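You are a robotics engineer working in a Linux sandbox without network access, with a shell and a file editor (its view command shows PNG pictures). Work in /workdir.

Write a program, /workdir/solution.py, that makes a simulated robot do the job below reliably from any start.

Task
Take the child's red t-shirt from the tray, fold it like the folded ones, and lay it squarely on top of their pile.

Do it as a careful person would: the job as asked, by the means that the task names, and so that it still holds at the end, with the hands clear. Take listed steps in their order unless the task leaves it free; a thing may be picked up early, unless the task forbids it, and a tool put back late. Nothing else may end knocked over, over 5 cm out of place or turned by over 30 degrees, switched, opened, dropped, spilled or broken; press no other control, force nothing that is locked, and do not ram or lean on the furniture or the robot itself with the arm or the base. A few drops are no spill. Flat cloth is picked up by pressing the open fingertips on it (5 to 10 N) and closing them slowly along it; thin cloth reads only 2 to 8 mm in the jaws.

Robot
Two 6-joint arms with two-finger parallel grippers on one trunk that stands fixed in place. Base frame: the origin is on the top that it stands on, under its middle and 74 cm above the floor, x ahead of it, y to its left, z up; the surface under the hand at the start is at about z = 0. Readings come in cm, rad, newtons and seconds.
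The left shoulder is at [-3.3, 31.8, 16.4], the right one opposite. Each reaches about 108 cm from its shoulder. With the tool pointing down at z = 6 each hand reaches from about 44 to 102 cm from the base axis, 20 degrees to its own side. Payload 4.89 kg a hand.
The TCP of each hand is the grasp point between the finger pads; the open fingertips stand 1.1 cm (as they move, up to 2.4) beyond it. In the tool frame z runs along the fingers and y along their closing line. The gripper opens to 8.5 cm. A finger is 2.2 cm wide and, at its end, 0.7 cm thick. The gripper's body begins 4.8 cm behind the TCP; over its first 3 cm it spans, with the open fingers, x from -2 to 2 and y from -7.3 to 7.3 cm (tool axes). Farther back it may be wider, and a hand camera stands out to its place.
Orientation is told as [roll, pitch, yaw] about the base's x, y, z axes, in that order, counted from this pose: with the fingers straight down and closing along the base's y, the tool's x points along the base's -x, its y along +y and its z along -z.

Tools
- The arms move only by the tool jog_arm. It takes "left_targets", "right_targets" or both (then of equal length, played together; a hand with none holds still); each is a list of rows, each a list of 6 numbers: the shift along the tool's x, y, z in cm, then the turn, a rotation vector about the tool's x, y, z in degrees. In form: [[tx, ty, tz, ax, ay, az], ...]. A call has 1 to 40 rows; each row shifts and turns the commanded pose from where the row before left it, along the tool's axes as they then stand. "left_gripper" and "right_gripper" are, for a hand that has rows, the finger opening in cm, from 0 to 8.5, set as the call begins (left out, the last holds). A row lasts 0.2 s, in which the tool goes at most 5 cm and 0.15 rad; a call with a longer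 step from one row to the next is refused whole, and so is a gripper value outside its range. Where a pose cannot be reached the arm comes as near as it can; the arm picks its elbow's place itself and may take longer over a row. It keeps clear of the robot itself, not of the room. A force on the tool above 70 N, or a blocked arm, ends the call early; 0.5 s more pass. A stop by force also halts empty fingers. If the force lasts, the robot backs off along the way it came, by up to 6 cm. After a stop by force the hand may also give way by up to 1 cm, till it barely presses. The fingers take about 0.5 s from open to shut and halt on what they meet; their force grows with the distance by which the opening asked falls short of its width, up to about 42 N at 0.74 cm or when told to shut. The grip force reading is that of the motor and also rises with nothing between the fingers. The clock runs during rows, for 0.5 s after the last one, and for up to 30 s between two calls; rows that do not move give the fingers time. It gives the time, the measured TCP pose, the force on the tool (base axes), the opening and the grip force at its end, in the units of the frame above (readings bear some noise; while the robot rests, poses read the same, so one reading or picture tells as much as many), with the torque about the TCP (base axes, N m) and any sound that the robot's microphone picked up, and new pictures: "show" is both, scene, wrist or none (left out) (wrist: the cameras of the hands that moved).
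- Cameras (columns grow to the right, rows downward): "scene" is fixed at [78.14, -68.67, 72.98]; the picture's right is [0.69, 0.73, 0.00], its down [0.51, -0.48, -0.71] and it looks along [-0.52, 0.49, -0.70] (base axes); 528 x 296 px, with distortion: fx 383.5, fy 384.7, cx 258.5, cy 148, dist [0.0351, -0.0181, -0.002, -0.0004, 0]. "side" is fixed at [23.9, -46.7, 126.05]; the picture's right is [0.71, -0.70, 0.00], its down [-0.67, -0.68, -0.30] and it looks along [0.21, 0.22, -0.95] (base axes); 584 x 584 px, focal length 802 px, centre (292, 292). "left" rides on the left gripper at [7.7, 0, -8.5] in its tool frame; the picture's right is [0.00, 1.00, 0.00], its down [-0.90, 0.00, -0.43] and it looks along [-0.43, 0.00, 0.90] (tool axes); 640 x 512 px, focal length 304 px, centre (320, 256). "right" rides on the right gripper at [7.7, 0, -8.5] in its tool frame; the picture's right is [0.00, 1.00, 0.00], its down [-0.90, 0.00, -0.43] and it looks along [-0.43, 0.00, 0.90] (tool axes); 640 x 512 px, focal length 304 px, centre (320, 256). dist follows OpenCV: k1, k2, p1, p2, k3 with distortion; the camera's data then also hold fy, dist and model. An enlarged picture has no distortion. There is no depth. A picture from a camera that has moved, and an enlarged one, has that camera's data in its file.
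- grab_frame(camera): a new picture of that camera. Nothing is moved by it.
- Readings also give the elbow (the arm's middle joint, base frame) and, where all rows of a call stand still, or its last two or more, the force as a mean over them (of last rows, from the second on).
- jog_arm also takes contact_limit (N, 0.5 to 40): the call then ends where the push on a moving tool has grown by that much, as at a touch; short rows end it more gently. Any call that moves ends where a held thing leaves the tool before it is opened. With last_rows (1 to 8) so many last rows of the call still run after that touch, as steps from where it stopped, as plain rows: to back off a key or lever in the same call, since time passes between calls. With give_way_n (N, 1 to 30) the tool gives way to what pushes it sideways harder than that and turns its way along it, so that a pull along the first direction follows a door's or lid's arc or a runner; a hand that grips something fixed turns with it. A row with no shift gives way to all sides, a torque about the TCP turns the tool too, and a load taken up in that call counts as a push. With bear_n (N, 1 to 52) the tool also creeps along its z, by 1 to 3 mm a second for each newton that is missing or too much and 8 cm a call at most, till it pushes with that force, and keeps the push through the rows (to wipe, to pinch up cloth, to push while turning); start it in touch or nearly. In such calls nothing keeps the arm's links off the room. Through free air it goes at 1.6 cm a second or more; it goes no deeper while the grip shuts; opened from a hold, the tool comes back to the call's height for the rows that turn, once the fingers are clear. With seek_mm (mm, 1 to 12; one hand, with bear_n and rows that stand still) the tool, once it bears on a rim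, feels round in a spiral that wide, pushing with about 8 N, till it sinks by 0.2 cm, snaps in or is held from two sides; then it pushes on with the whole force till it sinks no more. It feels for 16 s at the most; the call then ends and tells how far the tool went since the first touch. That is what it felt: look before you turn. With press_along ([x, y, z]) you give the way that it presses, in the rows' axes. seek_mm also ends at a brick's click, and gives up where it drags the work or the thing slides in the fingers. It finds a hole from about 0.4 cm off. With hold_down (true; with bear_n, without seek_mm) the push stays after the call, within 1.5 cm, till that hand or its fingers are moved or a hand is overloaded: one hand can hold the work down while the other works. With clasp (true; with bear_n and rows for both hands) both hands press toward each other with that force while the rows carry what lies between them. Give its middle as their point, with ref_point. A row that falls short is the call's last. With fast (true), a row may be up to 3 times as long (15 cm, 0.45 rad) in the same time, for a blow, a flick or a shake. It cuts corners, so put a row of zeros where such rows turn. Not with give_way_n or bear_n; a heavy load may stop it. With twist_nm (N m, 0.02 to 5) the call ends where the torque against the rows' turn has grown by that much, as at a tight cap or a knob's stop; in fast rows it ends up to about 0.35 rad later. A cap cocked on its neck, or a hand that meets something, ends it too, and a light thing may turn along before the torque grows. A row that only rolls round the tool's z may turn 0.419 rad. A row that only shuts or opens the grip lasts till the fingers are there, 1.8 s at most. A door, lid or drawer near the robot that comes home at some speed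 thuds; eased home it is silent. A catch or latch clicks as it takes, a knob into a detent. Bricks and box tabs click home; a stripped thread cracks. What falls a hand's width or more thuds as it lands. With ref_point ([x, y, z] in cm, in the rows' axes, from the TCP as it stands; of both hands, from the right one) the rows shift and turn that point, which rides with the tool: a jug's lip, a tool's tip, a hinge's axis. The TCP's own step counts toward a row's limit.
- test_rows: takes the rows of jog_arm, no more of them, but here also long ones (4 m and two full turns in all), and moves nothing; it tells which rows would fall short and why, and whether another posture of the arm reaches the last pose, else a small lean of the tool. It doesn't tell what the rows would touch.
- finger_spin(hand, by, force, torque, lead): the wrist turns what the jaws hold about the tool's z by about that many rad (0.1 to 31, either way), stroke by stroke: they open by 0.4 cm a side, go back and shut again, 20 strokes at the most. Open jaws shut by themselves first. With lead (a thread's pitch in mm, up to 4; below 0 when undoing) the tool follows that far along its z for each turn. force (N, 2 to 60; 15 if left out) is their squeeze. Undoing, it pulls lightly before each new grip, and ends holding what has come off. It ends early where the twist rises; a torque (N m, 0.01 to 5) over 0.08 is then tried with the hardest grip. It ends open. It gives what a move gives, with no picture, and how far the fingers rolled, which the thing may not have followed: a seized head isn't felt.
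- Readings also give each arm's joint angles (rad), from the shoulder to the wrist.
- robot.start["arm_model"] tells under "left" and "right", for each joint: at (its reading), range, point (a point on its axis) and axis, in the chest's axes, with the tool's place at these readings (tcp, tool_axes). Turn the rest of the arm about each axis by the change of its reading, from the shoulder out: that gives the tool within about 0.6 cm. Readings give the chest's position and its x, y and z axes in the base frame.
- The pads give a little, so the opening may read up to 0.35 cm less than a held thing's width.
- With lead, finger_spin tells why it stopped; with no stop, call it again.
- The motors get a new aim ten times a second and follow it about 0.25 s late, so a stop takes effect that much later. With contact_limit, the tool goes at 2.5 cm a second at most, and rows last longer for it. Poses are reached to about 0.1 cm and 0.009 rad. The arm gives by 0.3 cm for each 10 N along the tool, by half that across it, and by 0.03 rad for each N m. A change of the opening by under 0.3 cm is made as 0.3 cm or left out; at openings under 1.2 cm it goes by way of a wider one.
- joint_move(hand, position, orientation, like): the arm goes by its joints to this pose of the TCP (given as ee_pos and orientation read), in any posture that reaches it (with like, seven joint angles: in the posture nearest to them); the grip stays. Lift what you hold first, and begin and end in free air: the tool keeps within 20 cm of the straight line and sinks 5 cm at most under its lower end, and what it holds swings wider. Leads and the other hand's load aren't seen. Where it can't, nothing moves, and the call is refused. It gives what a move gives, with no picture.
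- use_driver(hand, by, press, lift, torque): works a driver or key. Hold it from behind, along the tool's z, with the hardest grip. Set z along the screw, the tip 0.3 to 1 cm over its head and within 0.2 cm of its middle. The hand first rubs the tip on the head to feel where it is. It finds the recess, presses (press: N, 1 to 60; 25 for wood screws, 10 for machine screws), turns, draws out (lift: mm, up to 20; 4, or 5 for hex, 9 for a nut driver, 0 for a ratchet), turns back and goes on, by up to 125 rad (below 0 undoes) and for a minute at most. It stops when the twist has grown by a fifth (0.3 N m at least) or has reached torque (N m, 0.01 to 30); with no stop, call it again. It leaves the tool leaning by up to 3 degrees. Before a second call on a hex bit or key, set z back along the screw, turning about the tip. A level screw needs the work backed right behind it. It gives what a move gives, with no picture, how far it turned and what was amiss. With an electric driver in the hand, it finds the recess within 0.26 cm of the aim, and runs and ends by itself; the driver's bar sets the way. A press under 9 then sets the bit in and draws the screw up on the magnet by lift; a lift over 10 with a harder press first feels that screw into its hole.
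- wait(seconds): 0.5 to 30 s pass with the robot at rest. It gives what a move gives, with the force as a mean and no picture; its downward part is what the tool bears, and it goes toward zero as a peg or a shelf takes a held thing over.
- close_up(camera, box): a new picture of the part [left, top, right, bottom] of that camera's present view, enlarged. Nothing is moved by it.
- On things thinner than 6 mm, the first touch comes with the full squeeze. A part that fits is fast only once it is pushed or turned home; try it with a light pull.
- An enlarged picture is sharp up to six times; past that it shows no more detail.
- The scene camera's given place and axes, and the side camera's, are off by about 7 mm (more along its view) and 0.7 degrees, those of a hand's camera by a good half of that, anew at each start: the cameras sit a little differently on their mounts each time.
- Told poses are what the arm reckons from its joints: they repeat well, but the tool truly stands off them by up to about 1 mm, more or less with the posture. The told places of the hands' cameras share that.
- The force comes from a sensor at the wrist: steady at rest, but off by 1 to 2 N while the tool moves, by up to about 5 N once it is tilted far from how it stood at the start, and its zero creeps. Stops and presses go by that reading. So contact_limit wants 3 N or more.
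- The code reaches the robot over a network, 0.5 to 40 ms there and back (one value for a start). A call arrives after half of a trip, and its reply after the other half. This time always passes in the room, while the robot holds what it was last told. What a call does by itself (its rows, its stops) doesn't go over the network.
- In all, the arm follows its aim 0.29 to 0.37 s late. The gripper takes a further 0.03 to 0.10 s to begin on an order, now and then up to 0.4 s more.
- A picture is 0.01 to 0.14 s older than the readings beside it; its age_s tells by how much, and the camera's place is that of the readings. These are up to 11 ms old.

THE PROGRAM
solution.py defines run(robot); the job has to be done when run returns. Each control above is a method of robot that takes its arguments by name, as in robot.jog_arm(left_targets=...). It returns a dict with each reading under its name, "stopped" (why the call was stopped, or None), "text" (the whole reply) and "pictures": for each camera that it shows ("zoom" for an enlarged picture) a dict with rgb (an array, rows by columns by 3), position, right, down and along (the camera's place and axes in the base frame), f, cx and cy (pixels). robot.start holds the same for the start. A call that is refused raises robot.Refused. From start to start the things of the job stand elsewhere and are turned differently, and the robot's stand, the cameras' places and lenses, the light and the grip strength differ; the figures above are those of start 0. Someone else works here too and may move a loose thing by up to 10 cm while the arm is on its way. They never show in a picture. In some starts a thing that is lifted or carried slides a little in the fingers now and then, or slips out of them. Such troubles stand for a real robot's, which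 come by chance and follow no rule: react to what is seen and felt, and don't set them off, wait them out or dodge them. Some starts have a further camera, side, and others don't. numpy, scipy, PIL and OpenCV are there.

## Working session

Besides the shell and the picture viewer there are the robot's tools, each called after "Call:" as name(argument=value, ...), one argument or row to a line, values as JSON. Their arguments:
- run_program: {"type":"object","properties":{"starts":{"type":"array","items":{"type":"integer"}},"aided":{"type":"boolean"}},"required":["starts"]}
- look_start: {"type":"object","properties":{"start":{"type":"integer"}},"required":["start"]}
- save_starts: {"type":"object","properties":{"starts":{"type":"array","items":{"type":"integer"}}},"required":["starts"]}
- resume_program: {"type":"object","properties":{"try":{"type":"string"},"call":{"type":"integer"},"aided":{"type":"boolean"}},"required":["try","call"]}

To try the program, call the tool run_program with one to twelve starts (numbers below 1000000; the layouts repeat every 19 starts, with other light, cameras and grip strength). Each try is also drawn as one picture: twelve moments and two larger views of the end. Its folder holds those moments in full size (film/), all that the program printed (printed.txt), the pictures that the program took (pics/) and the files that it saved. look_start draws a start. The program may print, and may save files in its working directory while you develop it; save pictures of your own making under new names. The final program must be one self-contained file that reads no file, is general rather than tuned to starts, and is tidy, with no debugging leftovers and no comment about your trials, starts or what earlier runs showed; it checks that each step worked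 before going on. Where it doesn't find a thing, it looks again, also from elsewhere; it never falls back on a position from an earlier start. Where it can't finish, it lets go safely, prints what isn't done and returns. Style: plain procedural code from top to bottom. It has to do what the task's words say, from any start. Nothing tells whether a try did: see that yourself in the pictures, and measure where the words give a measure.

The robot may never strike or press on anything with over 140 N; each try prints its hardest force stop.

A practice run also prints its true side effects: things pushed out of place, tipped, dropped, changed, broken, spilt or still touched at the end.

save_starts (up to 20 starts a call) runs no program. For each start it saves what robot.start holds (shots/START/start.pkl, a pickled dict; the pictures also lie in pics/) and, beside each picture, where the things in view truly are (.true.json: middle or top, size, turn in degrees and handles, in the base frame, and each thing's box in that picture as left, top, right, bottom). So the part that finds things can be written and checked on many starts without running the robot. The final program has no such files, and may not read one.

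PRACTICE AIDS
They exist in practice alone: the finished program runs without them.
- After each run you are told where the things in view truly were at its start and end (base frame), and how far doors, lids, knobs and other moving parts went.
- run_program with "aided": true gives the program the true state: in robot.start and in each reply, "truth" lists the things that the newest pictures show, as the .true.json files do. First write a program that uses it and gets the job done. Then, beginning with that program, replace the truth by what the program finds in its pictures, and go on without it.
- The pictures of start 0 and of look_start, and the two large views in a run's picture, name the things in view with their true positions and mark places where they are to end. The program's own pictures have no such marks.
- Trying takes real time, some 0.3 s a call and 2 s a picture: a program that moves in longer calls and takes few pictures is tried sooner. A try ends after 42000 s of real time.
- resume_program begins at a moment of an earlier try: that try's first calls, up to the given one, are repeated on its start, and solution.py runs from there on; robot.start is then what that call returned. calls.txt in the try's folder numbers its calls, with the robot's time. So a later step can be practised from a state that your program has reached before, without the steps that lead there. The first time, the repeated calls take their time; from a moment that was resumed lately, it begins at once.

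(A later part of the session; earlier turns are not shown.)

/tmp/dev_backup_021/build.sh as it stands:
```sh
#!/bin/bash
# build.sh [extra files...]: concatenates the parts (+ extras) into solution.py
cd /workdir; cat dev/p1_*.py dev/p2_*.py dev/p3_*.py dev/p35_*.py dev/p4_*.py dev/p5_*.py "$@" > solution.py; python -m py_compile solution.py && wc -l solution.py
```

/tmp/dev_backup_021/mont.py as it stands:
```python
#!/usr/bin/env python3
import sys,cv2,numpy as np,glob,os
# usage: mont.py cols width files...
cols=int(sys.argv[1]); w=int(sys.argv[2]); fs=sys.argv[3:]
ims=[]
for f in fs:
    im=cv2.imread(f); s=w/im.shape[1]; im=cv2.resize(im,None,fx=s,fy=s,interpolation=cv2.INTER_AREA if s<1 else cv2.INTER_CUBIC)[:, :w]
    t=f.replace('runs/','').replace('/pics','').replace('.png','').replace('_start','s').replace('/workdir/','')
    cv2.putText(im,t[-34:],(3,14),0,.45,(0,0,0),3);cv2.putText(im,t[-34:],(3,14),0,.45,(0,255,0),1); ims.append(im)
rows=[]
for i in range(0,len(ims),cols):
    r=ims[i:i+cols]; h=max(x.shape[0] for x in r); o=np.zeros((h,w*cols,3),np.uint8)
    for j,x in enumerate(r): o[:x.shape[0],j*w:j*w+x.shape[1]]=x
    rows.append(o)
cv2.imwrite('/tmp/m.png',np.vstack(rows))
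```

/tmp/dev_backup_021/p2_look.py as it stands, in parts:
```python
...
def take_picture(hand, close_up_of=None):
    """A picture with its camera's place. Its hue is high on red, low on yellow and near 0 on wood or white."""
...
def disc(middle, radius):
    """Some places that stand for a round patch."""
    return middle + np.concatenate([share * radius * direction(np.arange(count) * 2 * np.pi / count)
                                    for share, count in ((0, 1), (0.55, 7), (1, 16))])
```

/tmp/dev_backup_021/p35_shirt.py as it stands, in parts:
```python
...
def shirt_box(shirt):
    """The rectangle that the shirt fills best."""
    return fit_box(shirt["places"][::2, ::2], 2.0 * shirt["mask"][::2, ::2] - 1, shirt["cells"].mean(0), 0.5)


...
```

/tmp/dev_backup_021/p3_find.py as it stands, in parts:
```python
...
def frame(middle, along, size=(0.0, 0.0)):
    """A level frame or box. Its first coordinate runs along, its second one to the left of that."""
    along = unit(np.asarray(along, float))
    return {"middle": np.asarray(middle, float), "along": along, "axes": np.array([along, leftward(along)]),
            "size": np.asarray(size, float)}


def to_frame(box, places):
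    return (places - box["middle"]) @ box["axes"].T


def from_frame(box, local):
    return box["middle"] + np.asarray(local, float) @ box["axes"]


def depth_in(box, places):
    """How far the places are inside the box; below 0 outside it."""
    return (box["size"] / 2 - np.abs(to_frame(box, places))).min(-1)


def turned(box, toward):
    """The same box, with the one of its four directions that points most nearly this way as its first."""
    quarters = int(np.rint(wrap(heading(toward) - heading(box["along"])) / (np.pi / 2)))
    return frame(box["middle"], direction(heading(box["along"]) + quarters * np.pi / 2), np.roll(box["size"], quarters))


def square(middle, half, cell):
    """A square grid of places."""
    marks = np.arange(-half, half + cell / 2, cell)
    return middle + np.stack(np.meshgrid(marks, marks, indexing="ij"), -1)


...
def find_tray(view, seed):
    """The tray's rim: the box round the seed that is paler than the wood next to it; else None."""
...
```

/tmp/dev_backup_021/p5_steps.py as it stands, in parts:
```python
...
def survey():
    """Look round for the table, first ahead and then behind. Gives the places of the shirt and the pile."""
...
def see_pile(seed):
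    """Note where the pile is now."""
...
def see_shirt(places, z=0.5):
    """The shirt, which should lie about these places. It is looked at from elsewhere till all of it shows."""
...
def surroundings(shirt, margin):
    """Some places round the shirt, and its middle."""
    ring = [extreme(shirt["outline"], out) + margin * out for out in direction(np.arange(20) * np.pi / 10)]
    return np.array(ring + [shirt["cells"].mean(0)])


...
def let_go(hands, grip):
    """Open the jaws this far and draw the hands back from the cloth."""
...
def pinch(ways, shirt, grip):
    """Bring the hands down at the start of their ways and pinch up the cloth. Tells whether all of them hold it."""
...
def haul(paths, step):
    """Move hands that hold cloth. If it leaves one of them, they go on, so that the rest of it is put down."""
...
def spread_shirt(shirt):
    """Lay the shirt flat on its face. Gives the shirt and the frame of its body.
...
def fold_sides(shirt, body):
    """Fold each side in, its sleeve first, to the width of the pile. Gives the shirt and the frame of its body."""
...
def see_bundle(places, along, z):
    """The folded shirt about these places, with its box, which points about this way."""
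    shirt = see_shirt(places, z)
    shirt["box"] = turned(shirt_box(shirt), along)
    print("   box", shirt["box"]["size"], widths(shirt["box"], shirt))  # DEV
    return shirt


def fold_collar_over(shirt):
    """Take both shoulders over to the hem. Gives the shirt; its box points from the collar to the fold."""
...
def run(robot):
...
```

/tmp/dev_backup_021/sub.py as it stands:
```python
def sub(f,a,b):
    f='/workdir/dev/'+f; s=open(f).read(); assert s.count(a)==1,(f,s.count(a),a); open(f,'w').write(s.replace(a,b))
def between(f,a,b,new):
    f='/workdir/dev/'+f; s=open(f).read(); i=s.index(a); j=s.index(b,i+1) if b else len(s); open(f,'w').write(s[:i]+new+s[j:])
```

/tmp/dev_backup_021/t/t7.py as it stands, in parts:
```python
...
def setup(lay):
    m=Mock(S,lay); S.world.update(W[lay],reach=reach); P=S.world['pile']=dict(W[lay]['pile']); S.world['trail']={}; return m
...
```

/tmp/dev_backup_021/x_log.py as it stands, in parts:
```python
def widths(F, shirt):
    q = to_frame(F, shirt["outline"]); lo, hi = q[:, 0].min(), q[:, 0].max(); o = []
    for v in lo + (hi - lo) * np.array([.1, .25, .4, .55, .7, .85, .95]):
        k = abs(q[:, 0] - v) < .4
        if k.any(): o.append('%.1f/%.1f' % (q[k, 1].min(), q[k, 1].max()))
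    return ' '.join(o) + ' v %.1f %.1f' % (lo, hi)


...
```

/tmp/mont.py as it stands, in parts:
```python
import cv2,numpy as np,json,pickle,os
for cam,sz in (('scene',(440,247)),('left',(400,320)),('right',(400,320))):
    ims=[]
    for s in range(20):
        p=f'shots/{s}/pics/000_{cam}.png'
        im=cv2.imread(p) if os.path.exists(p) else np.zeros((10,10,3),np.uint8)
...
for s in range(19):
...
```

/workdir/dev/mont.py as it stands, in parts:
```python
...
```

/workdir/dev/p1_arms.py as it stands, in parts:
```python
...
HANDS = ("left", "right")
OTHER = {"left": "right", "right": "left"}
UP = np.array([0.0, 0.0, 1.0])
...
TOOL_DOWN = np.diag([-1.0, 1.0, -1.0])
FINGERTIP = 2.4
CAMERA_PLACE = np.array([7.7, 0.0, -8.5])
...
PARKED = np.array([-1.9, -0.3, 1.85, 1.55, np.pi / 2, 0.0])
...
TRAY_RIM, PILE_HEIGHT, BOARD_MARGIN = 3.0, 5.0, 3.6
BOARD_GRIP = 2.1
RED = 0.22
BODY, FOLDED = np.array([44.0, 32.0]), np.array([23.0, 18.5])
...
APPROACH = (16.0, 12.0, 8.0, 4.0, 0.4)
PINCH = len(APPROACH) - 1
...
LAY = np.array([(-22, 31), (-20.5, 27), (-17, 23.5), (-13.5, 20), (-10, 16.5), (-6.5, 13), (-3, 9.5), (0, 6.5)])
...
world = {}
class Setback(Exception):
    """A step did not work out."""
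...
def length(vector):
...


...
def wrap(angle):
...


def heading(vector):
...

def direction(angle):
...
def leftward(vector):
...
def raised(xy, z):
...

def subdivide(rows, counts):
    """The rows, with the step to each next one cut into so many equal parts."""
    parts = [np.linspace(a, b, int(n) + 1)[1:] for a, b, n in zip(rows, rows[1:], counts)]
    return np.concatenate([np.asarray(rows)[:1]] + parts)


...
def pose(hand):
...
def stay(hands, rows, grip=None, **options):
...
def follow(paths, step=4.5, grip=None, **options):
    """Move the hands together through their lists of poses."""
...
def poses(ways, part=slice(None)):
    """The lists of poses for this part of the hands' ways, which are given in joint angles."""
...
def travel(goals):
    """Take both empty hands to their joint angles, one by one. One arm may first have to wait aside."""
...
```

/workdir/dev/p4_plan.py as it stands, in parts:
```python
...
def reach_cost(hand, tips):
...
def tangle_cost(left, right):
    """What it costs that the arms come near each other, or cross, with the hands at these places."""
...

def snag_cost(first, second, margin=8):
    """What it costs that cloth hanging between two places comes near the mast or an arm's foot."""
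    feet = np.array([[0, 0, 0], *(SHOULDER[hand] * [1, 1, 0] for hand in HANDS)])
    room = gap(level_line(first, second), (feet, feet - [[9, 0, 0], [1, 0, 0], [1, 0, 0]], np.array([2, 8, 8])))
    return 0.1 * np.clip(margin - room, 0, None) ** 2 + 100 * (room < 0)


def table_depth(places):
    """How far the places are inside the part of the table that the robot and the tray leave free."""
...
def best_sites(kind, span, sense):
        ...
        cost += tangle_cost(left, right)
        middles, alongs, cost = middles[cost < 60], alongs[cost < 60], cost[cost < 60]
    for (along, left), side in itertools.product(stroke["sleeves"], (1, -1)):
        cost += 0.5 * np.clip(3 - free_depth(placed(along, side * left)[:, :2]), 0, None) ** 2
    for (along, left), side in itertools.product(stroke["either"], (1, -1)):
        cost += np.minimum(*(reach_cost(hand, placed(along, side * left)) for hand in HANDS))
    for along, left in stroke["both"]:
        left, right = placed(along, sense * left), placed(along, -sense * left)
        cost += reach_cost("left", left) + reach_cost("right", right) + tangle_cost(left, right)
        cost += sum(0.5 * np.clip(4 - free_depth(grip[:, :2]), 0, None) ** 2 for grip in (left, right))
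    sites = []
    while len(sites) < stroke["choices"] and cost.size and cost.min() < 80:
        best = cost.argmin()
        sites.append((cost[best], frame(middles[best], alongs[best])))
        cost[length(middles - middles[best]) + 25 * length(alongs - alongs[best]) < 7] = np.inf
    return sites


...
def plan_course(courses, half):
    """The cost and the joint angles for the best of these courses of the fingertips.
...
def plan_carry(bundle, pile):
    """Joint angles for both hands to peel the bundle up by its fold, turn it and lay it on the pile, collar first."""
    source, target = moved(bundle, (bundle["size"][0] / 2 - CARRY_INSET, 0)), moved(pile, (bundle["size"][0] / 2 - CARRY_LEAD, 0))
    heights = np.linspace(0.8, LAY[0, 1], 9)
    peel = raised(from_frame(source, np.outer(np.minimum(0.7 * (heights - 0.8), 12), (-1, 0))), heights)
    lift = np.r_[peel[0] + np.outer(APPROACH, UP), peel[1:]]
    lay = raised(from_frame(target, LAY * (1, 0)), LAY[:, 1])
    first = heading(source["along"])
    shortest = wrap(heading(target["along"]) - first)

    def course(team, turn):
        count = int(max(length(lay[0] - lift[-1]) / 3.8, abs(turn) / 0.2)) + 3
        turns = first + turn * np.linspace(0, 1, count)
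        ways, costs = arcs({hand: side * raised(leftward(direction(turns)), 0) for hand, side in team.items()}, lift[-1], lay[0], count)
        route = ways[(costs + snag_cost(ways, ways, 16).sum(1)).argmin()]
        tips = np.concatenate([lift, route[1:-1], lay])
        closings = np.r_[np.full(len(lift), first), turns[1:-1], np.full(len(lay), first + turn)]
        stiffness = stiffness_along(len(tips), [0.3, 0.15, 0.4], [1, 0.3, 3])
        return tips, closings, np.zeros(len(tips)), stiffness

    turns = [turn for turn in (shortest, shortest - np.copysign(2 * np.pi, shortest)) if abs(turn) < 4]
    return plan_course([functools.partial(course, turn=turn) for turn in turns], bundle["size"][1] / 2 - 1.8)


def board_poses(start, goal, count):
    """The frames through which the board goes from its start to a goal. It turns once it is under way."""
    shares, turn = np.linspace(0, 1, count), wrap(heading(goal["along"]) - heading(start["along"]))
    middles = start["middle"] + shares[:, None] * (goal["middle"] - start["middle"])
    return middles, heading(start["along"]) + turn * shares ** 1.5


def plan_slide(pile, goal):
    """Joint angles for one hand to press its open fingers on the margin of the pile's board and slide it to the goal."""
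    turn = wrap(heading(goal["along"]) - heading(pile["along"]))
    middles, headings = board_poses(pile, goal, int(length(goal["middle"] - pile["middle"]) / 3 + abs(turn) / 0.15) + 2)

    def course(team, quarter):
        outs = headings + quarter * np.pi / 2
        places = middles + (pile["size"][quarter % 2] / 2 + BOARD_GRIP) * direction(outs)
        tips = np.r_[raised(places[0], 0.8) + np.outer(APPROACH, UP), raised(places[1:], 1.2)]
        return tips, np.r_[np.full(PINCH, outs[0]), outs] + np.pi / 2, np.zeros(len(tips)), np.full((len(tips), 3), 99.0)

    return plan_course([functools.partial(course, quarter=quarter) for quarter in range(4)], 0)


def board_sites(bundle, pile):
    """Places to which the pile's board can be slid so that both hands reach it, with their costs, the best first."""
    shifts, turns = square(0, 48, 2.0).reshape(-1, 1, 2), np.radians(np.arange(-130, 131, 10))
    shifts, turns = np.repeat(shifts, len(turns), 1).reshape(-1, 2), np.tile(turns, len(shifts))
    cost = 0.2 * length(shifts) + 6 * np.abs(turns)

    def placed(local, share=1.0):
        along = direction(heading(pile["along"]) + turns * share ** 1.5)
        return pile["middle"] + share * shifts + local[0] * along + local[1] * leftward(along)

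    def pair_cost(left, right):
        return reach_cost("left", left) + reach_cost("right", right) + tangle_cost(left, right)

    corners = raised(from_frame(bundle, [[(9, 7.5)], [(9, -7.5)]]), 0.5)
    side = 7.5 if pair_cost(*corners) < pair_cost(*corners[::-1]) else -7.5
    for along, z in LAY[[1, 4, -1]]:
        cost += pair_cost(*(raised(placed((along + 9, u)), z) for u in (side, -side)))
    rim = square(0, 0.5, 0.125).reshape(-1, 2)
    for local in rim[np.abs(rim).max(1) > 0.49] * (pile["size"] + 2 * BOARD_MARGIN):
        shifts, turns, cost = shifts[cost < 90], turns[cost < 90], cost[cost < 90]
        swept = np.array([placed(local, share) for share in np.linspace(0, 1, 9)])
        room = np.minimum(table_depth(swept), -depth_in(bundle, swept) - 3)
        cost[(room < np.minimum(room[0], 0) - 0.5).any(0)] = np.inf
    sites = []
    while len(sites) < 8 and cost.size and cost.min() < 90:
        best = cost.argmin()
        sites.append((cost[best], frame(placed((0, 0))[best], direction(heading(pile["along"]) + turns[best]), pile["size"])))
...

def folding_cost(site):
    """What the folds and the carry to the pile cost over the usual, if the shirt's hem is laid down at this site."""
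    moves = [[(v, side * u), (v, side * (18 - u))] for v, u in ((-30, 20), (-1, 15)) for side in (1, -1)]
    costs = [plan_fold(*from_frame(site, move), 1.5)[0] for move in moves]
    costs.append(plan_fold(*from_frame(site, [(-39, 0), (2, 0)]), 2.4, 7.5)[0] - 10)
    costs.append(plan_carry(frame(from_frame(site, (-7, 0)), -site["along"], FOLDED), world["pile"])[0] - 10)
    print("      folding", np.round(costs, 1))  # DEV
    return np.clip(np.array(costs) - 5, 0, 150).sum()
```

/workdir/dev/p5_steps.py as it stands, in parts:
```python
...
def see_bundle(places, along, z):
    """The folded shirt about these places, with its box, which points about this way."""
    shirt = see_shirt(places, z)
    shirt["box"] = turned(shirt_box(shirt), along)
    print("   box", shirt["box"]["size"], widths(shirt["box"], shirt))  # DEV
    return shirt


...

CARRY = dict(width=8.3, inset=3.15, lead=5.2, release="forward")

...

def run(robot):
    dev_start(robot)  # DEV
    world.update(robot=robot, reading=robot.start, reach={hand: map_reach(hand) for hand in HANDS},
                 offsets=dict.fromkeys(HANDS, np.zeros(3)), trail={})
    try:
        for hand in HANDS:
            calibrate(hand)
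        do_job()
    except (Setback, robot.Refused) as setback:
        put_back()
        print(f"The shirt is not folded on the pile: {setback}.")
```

View /tmp/m.png

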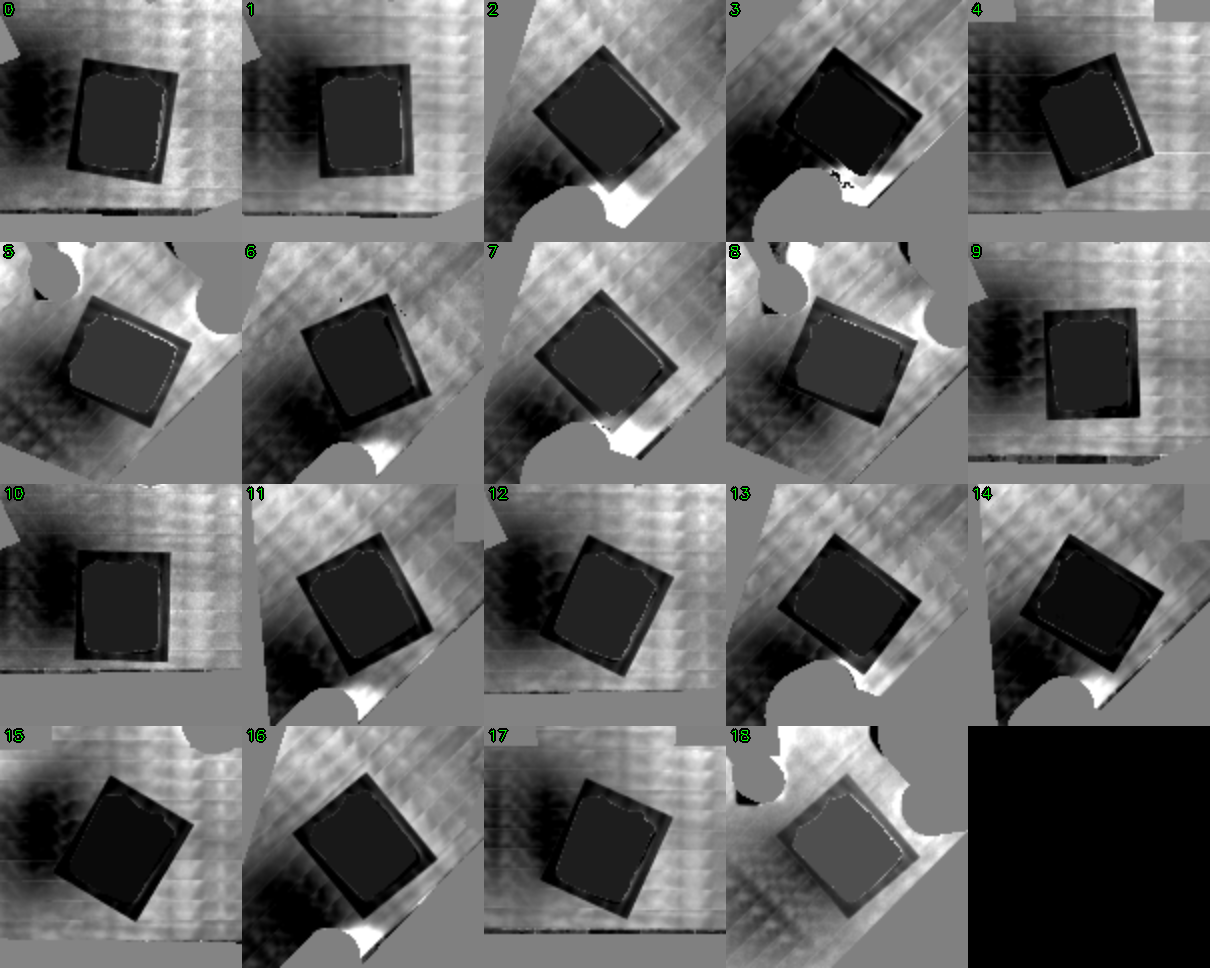

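```bash
cd /workdir; ls runs | tr '\n' ' '; echo; grep -n "def \|carry" dev/lib1.py | head -50; for f in runs/012_start*/solution.py; do echo $f; done | head -2; grep -n -A32 "def carry" runs/012_start*/solution.py dev/lib1.py | head -120 | cut -d- -f3- | cut -c1-220
```

```text
002_start0 002_start2 003_start2 004_start0 005_start11 005_start13 005_start14 005_start16 005_start18 005_start2 005_start3 005_start5 005_start6 005_start7 005_start8 006_start2 006_start28 006_start47 006_start66 006_start85 006_start9 007_start2 007_start21 007_start59 007_start78 008_start104 008_start28 008_start47 008_start66 008_start85 008_start9 009_start104 009_start28 009_start47 009_start66 009_start85 009_start9 010_start28 011_start66 012_start123 012_start142 012_start161 012_start180 012_start199 012_start218 013_start237 013_start256 013_start275 013_start294 013_start313 013_start332 014_start380 014_start381 014_start382 014_start383 014_start384 014_start385 014_start386 014_start387 014_start388 014_start389 014_start390 014_start391 015_start392 015_start393 015_start394 015_start395 015_start396 015_start397 015_start398 016_start399 016_start401 016_start404 016_start405 016_start408 016_start414 017_start399 017_start400 017_start408 017_start414 018_start418 018_start420 018_start423 018_start424 018_start427 018_start433 019_start437 019_start446 019_start456 019_start465 019_start475 019_start484 020_start420 020_start421 020_start423 020_start433 020_start437 020_start475 021_start497 021_start499 021_start502 021_start503 021_start505 021_start508 022_start505 023_start505 024_start505 025_start505 026_start505 027_start505 028_start505 029_start505 030_start505 
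4:def ground(pic,uv,z):
7:def biggest(m):
10:def red(pic):
12:def yellow(pic):
14:def view(xy,height=56,h='left',yaw=0):
17:def see(xy=(42,0),z=.5,**k):
20:    def __init__(s,o,ev): s.o=np.array(o,float); s.ev=np.array(ev,float)/np.linalg.norm(ev); s.eu=np.array([s.ev[1],-s.ev[0]])
21:    def uv(s,P): return np.stack([(P-s.o)@s.eu,(P-s.o)@s.ev],-1)
22:    def xy(s,u,v,z=0): return np.r_[s.o+u*s.eu+v*s.ev,z]
23:    def d(s,u,v): return np.r_[u*s.eu+v*s.ev,0]
24:def flatframe(P,ev):
31:def track(F,ref,P):
38:def widths(F,P,vs=(3,8,14,20,26,32,38)):
44:def tipat(p,R,h): return (np.array(p)+h*UP-2.4*R[:,2],R)
45:def pinch3(opening=4.,force=6,**at):
50:def over(hs,picks,places,Rs,tilt=35,rise=.4,hend=1.2,opening=4,n=7,back=3,adapt=False):
60:def spread2(B=(48.3,-31.3),yb=60,wmax=21,A=(58.5,-47.8),ya=-75):
62:    def T(x,y,z=.5): return np.r_[t['centre'][:2],0]+Rot.from_euler('z',a,degrees=True).apply([x-54.5,y+38.9,z])
69:def park(): go(right=((36,-46,34),down(0)))
70:def hempass(P):
80:def variant():
85:def point(q,s,what):
89:def sides(P,ufs=10.4,ufh=9.8):
101:def quiet():
103:def carry(F,P,c,e,op=6,inset=2,tl=45,two=False,drag=3,beyond=3.0):
118:def rect(P,ev):
123:def slide(G,o,ev,force=4):
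129:def result(c,e):
131:def haul(G,c,e,op,inset,lift,tl=30,beyond=3):
137:def hang(G,c,e,op,inset,tl,force=6,beyond=3.5,long=20):
runs/012_start123/solution.py
runs/012_start142/solution.py
dev/lib1.py:103:def carry(F,P,c,e,op=6,inset=2,tl=45,two=False,drag=3,beyond=3.0):
    q=F.uv(P); vb=q[(abs(q[:,0])<3)&(q[:,1]>12),1].mean(); um=q[(q[:,1]>vb-8)&(q[:,1]<vb-2),0]; um=(um.min()+um.max())/2
    t=-F.d(0,1); end=c+e*(11.3-beyond); n=np.cross(UP,e); s=np.sign(F.eu[1]); W={}; at={}
    for h,k in ((('left',1),('right',-1)) if two else (('left',0),)):
        R=across(t,60*k if two else -60); Q=across(e,60*k if two else -60)
        if two: R=lean(R,-k*s*F.d(1,0),22); Q=lean(Q,-k*n,22)
        p=F.xy(um+k*s*5.5,vb-inset,.8); at[h]=(p,R); x=end+k*5.5*n
        W[h]=[tipat(p+t*3,R,9),tipat(p+t*10,R,19),tipat(p+t*16,R,25),tipat(p+t*16,R,31),tipat(x-e*(22+drag),Q,26),tipat(x-e*(20+drag),Q,21.5),tipat(x-e*drag,lean(Q,-e,tl),3.5),tipat(x,lean(Q,-e,tl),2)]
    go(**{h:(p+[0,0,22]+(np.array([0,8 if h=='left' else -8,0]) if two else 0),R) for h,(p,R) in at.items()}); pinch3(op,**at)
    go(**{h:w[:5] for h,w in W.items()},step=3); grab('side')
    go(**{h:w[5:] for h,w in W.items()},step=3); print('  end',S['r']['left_force'])
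    release(list(W),3,2,5)
    if two: go(left=(pose('left')[0]+[0,0,15],None),right=(pose('right')[0]+[0,-10,15],None)); park()
    pic=view(c[:2],45); G=Fr((c-e*11.45)[:2],e[:2]); widths(G,ground(pic,biggest(red(pic)),6),(3,7,11,15,19)); print(shirt()); say()

def rect(P,ev):
    """frame at the middle of the far (ev) edge of a bundle"""
    c,wh,a=cv2.minAreaRect(P.astype('f4')); b=np.degrees(np.arctan2(ev[1],ev[0])); a=np.radians((a-b+45)%90-45+b); F=Fr(c,(np.cos(a),np.sin(a))); q=F.uv(P)
    vb=q[(abs(q[:,0])<3)&(q[:,1]>0),1].mean(); u=q[(q[:,1]>vb-8)&(q[:,1]<vb-2),0]
    return Fr(F.xy((u.min()+u.max())/2,vb)[:2],F.ev)
def slide(G,o,ev,force=4):
    T=Fr(o,ev); R=across(G.d(1,0)); p=G.xy(0,-10); q=T.xy(0,-10)
    turn=np.arctan2(np.cross(G.d(0,1),T.d(0,1))[2],G.ev@T.ev)
    go(left=[tipat(p,R,12),tipat(p,R,1.8)],grip=8.3); still(['left'],3,bear_n=force); z=pose('left')[0][2]
    go(left=(q+z*UP,Rot.from_rotvec(UP*turn).as_matrix()@R),step=2.5,bear_n=force); say('left')
    go(left=(pose('left')[0]+10*UP,None))
def result(c,e):
    pic=view(c[:2],45); G=Fr((c-e*11.45)[:2],e[:2]); widths(G,ground(pic,biggest(red(pic)),6),(3,7,11,15,19)); print(shirt()); say()
def haul(G,c,e,op,inset,lift,tl=30,beyond=3):
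    R=across(G.d(0,1),-60); Q=across(e,-60); p=G.xy(0,-inset,.8); end=c+e*(11.3-beyond)
    go(left=(p+20*UP,R)); pinch3(op,left=(p,R)); front=(c-e*12)*[1,1,0]
    go(left=[tipat(p*[1,1,0]+e,R,lift*.7),tipat(front,Q,lift)],step=2); grab('right')
    go(left=[tipat(c+e*2,lean(Q,-e,tl/2),min(lift-5,4.5)),tipat(end,lean(Q,-e,tl),2)],step=2); grab('right'); print('  end',S['r']['left_force'])
```

```bash
cd /workdir/dev; cat > /tmp/e1.py <<'E'
from sub import *
between('p4_plan.py','def board_poses','def folding_cost','''def plan_slide(pile, goal):
    """Joint angles for one hand to press its open fingers on the margin of the pile's board and slide it to the goal."""
    shift, turn = goal["middle"] - pile["middle"], angle_between(pile, goal)
    shares = np.linspace(0, 1, int(length(shift) / 3 + abs(turn) / 0.12) + 2)

    def course(team, quarter):
        outs = heading(pile["along"]) + turn * eased(shares) + quarter * np.pi / 2
        places = pile["middle"] + np.outer(shares, shift) + (pile["size"][quarter % 2] / 2 + BOARD_GRIP) * direction(outs)
        tips = np.r_[raised(places[0], BOARD_HEIGHT) + np.outer(APPROACH, UP), raised(places[1:], BOARD_HEIGHT)]
        return tips, np.r_[np.full(PINCH, outs[0]), outs] + np.pi / 2, np.zeros(len(tips)), np.full((len(tips), 3), 99.0)

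    return plan_course([functools.partial(course, quarter=quarter) for quarter in range(4)], 0)


def board_sites(bundle, pile):
    """Frames to which the pile can be slid on its board so that both hands reach it, with their costs, the best first."""
    turns = np.radians(np.arange(-130, 131, 10))
    shifts = square(0, 48, 2.0).reshape(-1, 2).repeat(len(turns), 0)
    turns = np.resize(turns, len(shifts))
    cost = 0.2 * length(shifts) + 6 * np.abs(turns)

    def placed(along, left, share=1.0):
        alongs = direction(heading(pile["along"]) + turns * eased(share))
        return pile["middle"] + share * shifts + along * alongs + left * leftward(alongs)

    corners = raised(from_frame(bundle, [[(9, 7.5)], [(9, -7.5)]]), 0.5)
    side = 7.5 if pair_cost(*corners) < pair_cost(*corners[::-1]) else -7.5
    for along, z in LAY[[1, 4, -1]]:
        cost += pair_cost(raised(placed(along + 9, side), z), raised(placed(along + 9, -side), z))
    rim = square(0, 0.5, 0.125).reshape(-1, 2)
    for local in rim[np.abs(rim).max(1) > 0.49] * (pile["size"] + 2 * BOARD_MARGIN):
        shifts, turns, cost = shifts[cost < 90], turns[cost < 90], cost[cost < 90]
        swept = np.array([placed(*local, share) for share in np.linspace(0, 1, 9)])
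        room = np.minimum(table_depth(swept), -depth_in(bundle, swept) - 3)
        cost[(room < np.minimum(room[0], 0) - 0.5).any(0)] = np.inf
    sites = []
    while len(sites) < 4 and cost.size and cost.min() < 90:
        best = cost.argmin()
        sites.append((cost[best], frame(placed(0, 0)[best], direction(heading(pile["along"]) + turns[best]), pile["size"])))
        cost[length(shifts - shifts[best]) + 20 * np.abs(turns - turns[best]) < 7] = np.inf
    return sites


def plan_delivery(bundle, pile):
    """The cost of getting the bundle onto the pile, and the frame in which the pile must stand for that."""
    best = plan_carry(bundle, pile)[0], pile
    for rough_cost, goal in board_sites(bundle, pile) if best[0] > 70 else ():
        if rough_cost + 25 < best[0]:
            cost = rough_cost + plan_carry(bundle, goal)[0] + plan_slide(pile, goal)[0]
            best = min(best, (cost, goal), key=lambda choice: choice[0])
    return best


''')
sub('p4_plan.py','''costs.append(plan_carry(frame(from_frame(site, (-7, 0)), -site["along"], FOLDED), world["pile"])[0] - 10)''','''costs.append(plan_delivery(frame(from_frame(site, (-7, 0)), -site["along"], FOLDED), world["pile"])[0] - 10)''')
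sub('p4_plan.py','def snag_cost','''def pair_cost(left, right):
    return reach_cost("left", left) + reach_cost("right", right) + tangle_cost(left, right)


def snag_cost''')
sub('p4_plan.py','cost += reach_cost("left", left) + reach_cost("right", right) + tangle_cost(left, right)\n        cost += sum(0.5','cost += pair_cost(left, right) + sum(0.5')
sub('p4_plan.py','shortest = wrap(heading(target["along"]) - first)','shortest = angle_between(source, target)')
sub('p3_find.py','def turned(box','''def angle_between(first, second):
    return wrap(heading(second["along"]) - heading(first["along"]))


def turned(box''')
sub('p1_arms.py','def subdivide','''def eased(share):
    return share * share * (3 - 2 * share)


def subdivide''')
sub('p1_arms.py','BOARD_GRIP = 2.1','BOARD_HEIGHT, BOARD_GRIP = 0.8, 2.0')
between('p5_steps.py','CARRY = dict','def run(robot)','''def see_covered_pile(seed, along):
    """Note where the pile is now that the shirt lies on it."""
    box, (offset, bearing) = see_bundle(disc(seed, 20), along, PILE_HEIGHT + 1.2)["box"], world["cover"]
    box = turned(box, box["axes"][box["size"].argmax()] * np.sign(box["axes"][box["size"].argmax()] @ along))
    world["pile"] = frame(from_frame(box, offset), bearing @ box["axes"], world["pile"]["size"])


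def slide_pile(goal):
    """Press on the margin of the pile's board and slide it to the goal."""
    for _ in range(4):
        pile = world["pile"]
        print("   slide", (goal["middle"] - pile["middle"]).round(1), np.degrees(angle_between(pile, goal)).round(1))  # DEV
        if length(goal["middle"] - pile["middle"]) < 2 and abs(angle_between(pile, goal)) < 0.12:
            return
        ways = plan_slide(pile, goal)[1]
        if ways is None:
            raise Setback("neither hand has a way to slide the pile")
        (hand, path), = poses(ways).items()
        travel({hand: ways[hand][0], OTHER[hand]: PARKED})
        follow({hand: path[1:PINCH]}, 4.2)
        follow({hand: [(raised(path[PINCH][0][:2], BOARD_HEIGHT + 0.3), path[PINCH][1])]}, contact_limit=5)
        print("   press", hand, pose(hand)[0].round(1), to_frame(pile, pose(hand)[0][:2]).round(1))  # DEV
        if abs(pose(hand)[0][2] - OPEN_FINGERTIP - BOARD_HEIGHT) < 0.5:
            stay([hand], 2, bear_n=20)
            follow({hand: [(raised(tcp[:2], pose(hand)[0][2]), axes) for tcp, axes in path[PINCH + 1:]]}, 2, bear_n=20)
            print("   slid", pose(hand)[0].round(1), world["reading"][hand + "_force"])  # DEV
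            pile = goal
        follow({hand: [(pose(hand)[0] + 12 * UP, pose(hand)[1])]})
        if world["cover"]:
            see_covered_pile(pile["middle"], pile["along"])
        else:
            see_pile(pile["middle"])
    raise Setback("the pile would not slide to its place")


def put_on_pile(shirt):
    """Take the bundle up by the corners of its fold and lay it on the pile. Gives it anew."""
    for _ in range(3):
        pile, box = world["pile"], shirt["box"]
        cost, ways = plan_carry(box, pile)
        if ways is None:
            raise Setback("the hands have no way to the pile")
        print("carry", round(cost, 1), box["size"].round(1))  # DEV
        if pinch(ways, shirt, 5):
            haul(poses(ways, slice(PINCH + 1, 1 - len(LAY))), 2.5)
            [take_picture(hand) for hand in HANDS]  # DEV
            haul(poses(ways, slice(1 - len(LAY), None)), 2.5)
            follow({hand: [(pose(hand)[0] + raised(2 * pile["along"], 0), pose(hand)[1])] for hand in HANDS}, 1.2, grip=5)
            let_go(HANDS, 5)
            return see_bundle(disc(pile["middle"], 20), pile["along"], PILE_HEIGHT + 1.2)
        shirt = see_bundle(surroundings(shirt, 6), box["along"], 1.2)
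    raise Setback("the bundle could not be pinched")


def do_job():
    red, yellow = survey()
    see_pile(yellow)
    shirt = see_shirt(disc(red, 20), 1.0)
    world["tray"] = find_tray(shirt["view"], shirt["cells"].mean(0))
    shirt, body = spread_shirt(shirt)
    shirt, body = fold_sides(shirt, body)
    shirt["box"] = turned(shirt_box(shirt), body["along"])
    shirt = fold_collar_over(shirt)
    see_pile(world["pile"]["middle"])
    home = world["pile"]
    slide_pile(plan_delivery(shirt["box"], home)[1])
    shirt = put_on_pile(shirt)
    print("   result", widths(world["pile"], shirt))  # DEV
    world["cover"] = to_frame(shirt["box"], world["pile"]["middle"]), shirt["box"]["axes"] @ world["pile"]["along"]
    slide_pile(home)
    take_picture(shirt["hand"], raised(world["pile"]["middle"], 6))  # DEV


''')
sub('p5_steps.py','trail={})','trail={}, cover=None)')
sub('p1_arms.py','FINGERTIP = 2.4','FINGERTIP, OPEN_FINGERTIP = 2.4, 1.1')
sub('p5_steps.py','''    shirt["box"] = turned(shirt_box(shirt), along)
''','''    box = turned(shirt_box(shirt), along)
    v = to_frame(box, shirt["outline"])[:, 0]
    fold = box["size"][0] / 2
    shirt["box"] = frame(from_frame(box, ((v.min() + fold) / 2, 0)), box["along"], (fold - v.min(), box["size"][1]))
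''')
E
PYTHONPATH=. python /tmp/e1.py
cat > x_slide.py <<'E'


def do_job():
    red, yellow = survey()
    see_pile(yellow); world["tray"] = None
    home = world["pile"]
    B = frame((-27, 7), direction(np.radians(140)), FOLDED)
    cost, goal = plan_delivery(B, home); print("   goal", cost, goal["middle"], np.degrees(heading(goal["along"])))
    slide_pile(goal)
    slide_pile(home)
E
./build.sh dev/x_log.py dev/x_slide.py; cd t; cat > t13.py <<'E'
from t7 import *
SITES={2:[(-20,4,-40)],3:[(-22,4,-45)],6:[(-22,2,-35)],7:[(-20,4,-40)],11:[(-24,2,-40)],13:[(-20,2,-45)],14:[(-20,2,-40)],16:[(-16,4,-25)],5:[(8,-14,155)],8:[(24,-22,-140),(8,-14,155)],18:[(24,-22,-140),(10,-14,155)],9:[(22,10,160)],15:[(16,-6,160)]}
for lay in map(int,sys.argv[1:]):
    setup(lay); P=S.world['pile']
    for x,y,a in SITES[lay]+[(-54,22,150)]*bool(P['middle'][0]<0):
        site=S.frame((x,y),S.direction(np.radians(a))); B=S.frame(S.from_frame(site,(-7,0)),-site['along'],S.FOLDED); t=time.time()
        c,G=S.plan_delivery(B,P)
        print(lay,P['middle'].astype(int),int(np.degrees(S.heading(P['along']))),a,'%s %.0f c%.0f'%(G['middle'].astype(int),np.degrees(S.heading(G['along'])),c),round(time.time()-t),sep=' | ',flush=True)
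E
export OMP_NUM_THREADS=1; (python t13.py 2 3 6 7 5 8 > /tmp/a.txt 2>&1 &  python t13.py 11 13 14 16 18 9 15 > /tmp/b.txt 2>&1; wait); cat /tmp/a.txt /tmp/b.txt
```

```text
1453 solution.py
2 | [-17  49] | 46 | -40 | [-47  31] 146 c61 | 8
2 | [-17  49] | 46 | 150 | [-17  49] 46 cinf | 6
3 | [-13  50] | 54 | -45 | [-53  30] 154 c66 | 7
3 | [-13  50] | 54 | 150 | [-13  50] 54 cinf | 5
6 | [-21  46] | 26 | -35 | [-45  32] 127 c53 | 4
6 | [-21  46] | 26 | 150 | [-21  46] 27 cinf | 5
7 | [-16  48] | 47 | -40 | [-46  34] 137 c66 | 7
7 | [-16  48] | 47 | 150 | [-16  48] 47 cinf | 6
5 | [20 15] | 66 | 155 | [20 15] 66 c46 | 2
8 | [17 15] | 67 | -140 | [17 15] 67 c5 | 3
8 | [17 15] | 67 | 155 | [17 15] 67 c45 | 2
11 | [-22  50] | 29 | -40 | [-52  28] 150 c56 | 4
11 | [-22  50] | 29 | 150 | [-22  40] 20 c99 | 6
13 | [-15  47] | 54 | -45 | [-43  31] 134 c55 | 5
13 | [-15  47] | 54 | 150 | [-15  47] 54 cinf | 5
14 | [-19  48] | 61 | -40 | [-45  30] 141 c50 | 2
14 | [-19  48] | 61 | 150 | [-27  36] -29 c102 | 5
16 | [-21  50] | 42 | -25 | [-47  28] 132 c51 | 2
16 | [-21  50] | 42 | 150 | [-21  40] 22 c97 | 5
18 | [16 20] | 44 | -140 | [16 20] 44 c19 | 2
18 | [16 20] | 44 | 155 | [16 20] 44 c31 | 2
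9 | [51 34] | 6 | 160 | [51 34] 6 c0 | 2
15 | [36 19] | -28 | 160 | [36 19] -28 c2 | 2
```

```bash
cd /workdir; tail -12 solution.py; grep -n "def slide_pile\|def plan_delivery\|def see_covered_pile" solution.py
```

```text
        return s
    G['take_picture'], G['jog'] = take, jog2


def do_job():
    red, yellow = survey()
    see_pile(yellow); world["tray"] = None
    home = world["pile"]
    B = frame((-27, 7), direction(np.radians(140)), FOLDED)
    cost, goal = plan_delivery(B, home); print("   goal", cost, goal["middle"], np.degrees(heading(goal["along"])))
    slide_pile(goal)
    slide_pile(home)
1017:def plan_delivery(bundle, pile):
1333:def see_covered_pile(seed, along):
1340:def slide_pile(goal):
```

Call:
run_program(
  starts=[515,516,524],
)

```text
start 515: the program ran to its end; ended at 69 s after 24 calls; force stops 0; side effects: none; picture: runs/031_start515/film.png
truly, at the start (base frame, cm): small red t-shirt middle [35.9, -2.0, 3.9], its own corners (two of the hem, then the upper outer ends) [[39.2, 1.2, 0.7], [35.5, -0.7, 0.5], [27.9, 1.0, 0.5], [43.6, -9.0, 0.5]], the middle of its top edge [32.4, -6.4, 1.1], 21% lying open; wash tray middle [36.0, -2.8, 1.6], turned 127.0 degrees
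truly, at the end (base frame, cm): small red t-shirt middle [35.9, -2.0, 3.9], its own corners (two of the hem, then the upper outer ends) [[39.2, 1.2, 0.7], [35.5, -0.7, 0.5], [27.9, 1.0, 0.5], [43.6, -9.0, 0.5]], the middle of its top edge [32.4, -6.4, 1.1], 21% lying open
The shirt is not folded on the pile: the shirt or the pile is not to be found.

start 516: the program ran to its end; ended at 109 s after 37 calls; force stops 0; side effects: wash board was pushed out of place; picture: runs/031_start516/film.png
truly, at the start (base frame, cm): small red t-shirt middle [40.3, -1.0, 3.9], its own corners (two of the hem, then the upper outer ends) [[43.7, 2.1, 0.7], [40.0, 0.3, 0.5], [32.3, 2.1, 0.5], [47.8, -8.2, 0.5]], the middle of its top edge [36.8, -5.3, 1.1], 21% lying open; wash tray middle [40.3, -1.8, 1.6], turned 126.0 degrees
truly, at the end (base frame, cm): small red t-shirt middle [40.3, -1.0, 3.9], its own corners (two of the hem, then the upper outer ends) [[43.7, 2.1, 0.7], [40.0, 0.3, 0.5], [32.3, 2.1, 0.5], [47.8, -8.2, 0.5]], the middle of its top edge [36.8, -5.3, 1.1], 21% lying open; folded t-shirt middle [-50.1, 33.5, 3.9], turned -140.0 degrees; folded t-shirt middle [-50.7, 32.4, 1.8], turned -143.0 degrees; linen board middle [-48.4, 32.3, 0.4], turned -140.0 degrees
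The shirt is not folded on the pile: the left hand did not get where it was to go (stopped in row 3 (left hand): the held thing left the tool; the commanded pose is now the measured one).

start 524: the program ran to its end; ended at 133 s after 55 calls; force stops 0; side effects: wash board was pushed out of place; picture: runs/031_start524/film.png
truly, at the start (base frame, cm): small red t-shirt middle [31.3, 0.3, 3.9], its own corners (two of the hem, then the upper outer ends) [[34.9, 3.3, 0.7], [31.1, 1.6, 0.5], [23.5, 3.9, 0.5], [38.5, -7.2, 0.5]], the middle of its top edge [27.6, -3.7, 1.1], 20% lying open; wash tray middle [31.3, -0.4, 1.6], turned 122.0 degrees
truly, at the end (base frame, cm): small red t-shirt middle [31.3, 0.3, 3.9], its own corners (two of the hem, then the upper outer ends) [[34.9, 3.3, 0.7], [31.1, 1.6, 0.5], [23.5, 3.9, 0.5], [38.5, -7.2, 0.5]], the middle of its top edge [27.6, -3.7, 1.1], 20% lying open; folded t-shirt middle [-45.7, 30.7, 3.9], turned -146.0 degrees; folded t-shirt middle [-46.5, 29.9, 1.8], turned -148.0 degrees; linen board middle [-45.6, 30.1, 0.4], turned -147.0 degrees
The shirt is not folded on the pile: the pile would not slide to its place.
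```

```bash
cd /workdir; for s in 515 516 524; do echo == $s; cat runs/031_start$s/log.txt; ls runs/031_start$s/pics | grep png | tr '\n' ' '; done; cat runs/031_start516/calls.txt | tail -14 | cut -c1-200; python dev/mont.py 4 400 runs/031_start515/pics/*.png
```

```text
== 515
 14.9   16    calibrate left [0. 0.] 0.87
 32.8   32    calibrate right [ 0.  -0.3] 0.75
 69.3   71 The shirt is not folded on the pile: the shirt or the pile is not to be found.
000_left.png 000_right.png 000_scene.png 000_side.png 004_left.png 007_left.png 012_right.png 015_right.png 017_right.png 020_left.png 023_left.png 026_right.png 028_right.png 031_right.png == 516
 14.2   15    calibrate left [-0.1  0.1] 0.89
 31.8   31    calibrate right [-0.1 -0.1] 0.75
 57.1   57    pile (array([-13.6,  50.8]), array([21.8, 17.9]), np.float64(54.0))
 57.1   59    goal 52.55198678949215 [-51.60287194  28.78397861] 154.0
 57.1   59    slide [-38. -22.] 100.0
 77.9   78    press left [-21.2  40.4   1.9] [-12.9   0. ]
 85.7   97    slid [-39.7  23.1   1.6] [10.8, 3.4, 20.8]
 89.0  101    pile (array([-43. ,  39.9]), array([21.8, 17.9]), np.float64(94.0))
 89.0  101    slide [ -8.6 -11.1] 60.0
100.9  113    press left [-42.1  27.1   1.9] [-12.9  -0. ]
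105.5  125    slid [-40.   23.1   1.6] [4.4, 2.3, 18.5]
106.6  127    STOP stopped in row 3 (left hand): the held thing left the tool; the commanded pose is now the measured one
109.2  129 The shirt is not folded on the pile: the left hand did not get where it was to go (stopped in row 3 (left hand): the held thing left the tool; the commanded pose is now the measured one).
000_left.png 000_right.png 000_scene.png 000_side.png 004_left.png 007_left.png 012_right.png 015_right.png 017_right.png 020_left.png 023_left.png 026_right.png 028_left.png 041_left.png == 524
 14.1   15    calibrate left [0.3 0.2] 0.78
 32.1   32    calibrate right [0.4 0. ] 0.88
 57.0   59    pile (array([-22.4,  50.8]), array([22.3, 18.4]), np.float64(30.0))
 57.0   61    goal 51.053678890979796 [-46.37610363  30.81884058] 130.0
 57.0   61    slide [-24. -20.] 100.0
 81.4   83    press left [-33.8  44.2   1.8] [-13.2   0. ]
 88.1  100    slid [-37.8  20.7   1.5] [1.9, 1.9, 17.7]
 91.3  104    pile (array([-38.6,  36.5]), array([22.3, 17.9]), np.float64(88.0))
 91.3  104    slide [-7.8 -5.7] 42.0
 98.6  112    press left [-39.2  23.4   1.9] [-13.2   0.1]
102.3  121    slid [-37.7  20.6   1.4] [9.6, -3.6, 26.5]
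105.5  125    pile (array([-40.1,  36. ]), array([22.55, 18.15]), np.float64(92.0))
105.5  125    slide [-6.3 -5.2] 38.0
114.4  134    press left [-51.3  35.7   3.3] [ 0.  11.2]
117.6  137    pile (array([-40.2,  36.2]), array([22.55, 18.4 ]), np.float64(93.0))
117.6  137    slide [-6.2 -5.4] 37.0
124.4  145    press left [-51.4  35.7   1.9] [ 0.  11.3]
127.8  153    slid [-55.   23.8   1.8] [6.2, 7.9, 22.1]
131.2  157    pile (array([-45.8,  30.7]), array([22.3, 18.4]), np.float64(125.0))
133.4  159 The shirt is not folded on the pile: the pile would not slide to its place.
000_left.png 000_right.png 000_scene.png 000_side.png 004_left.png 007_left.png 012_right.png 016_right.png 018_right.png 021_left.png 024_left.png 027_right.png 029_left.png 043_left.png 054_left.png 061_left.png 071_left.png 24 77.9 s jog_arm
25 79.0 s jog_arm
26 85.7 s jog_arm
27 87.0 s jog_arm
28 89.0 s jog_arm
29 89.0 s grab_frame
30 96.5 s jog_arm
31 97.8 s jog_arm
32 100.9 s jog_arm
33 102.0 s jog_arm
34 105.5 s jog_arm
35 106.6 s jog_arm
36 107.7 s jog_arm
37 109.2 s jog_arm
```

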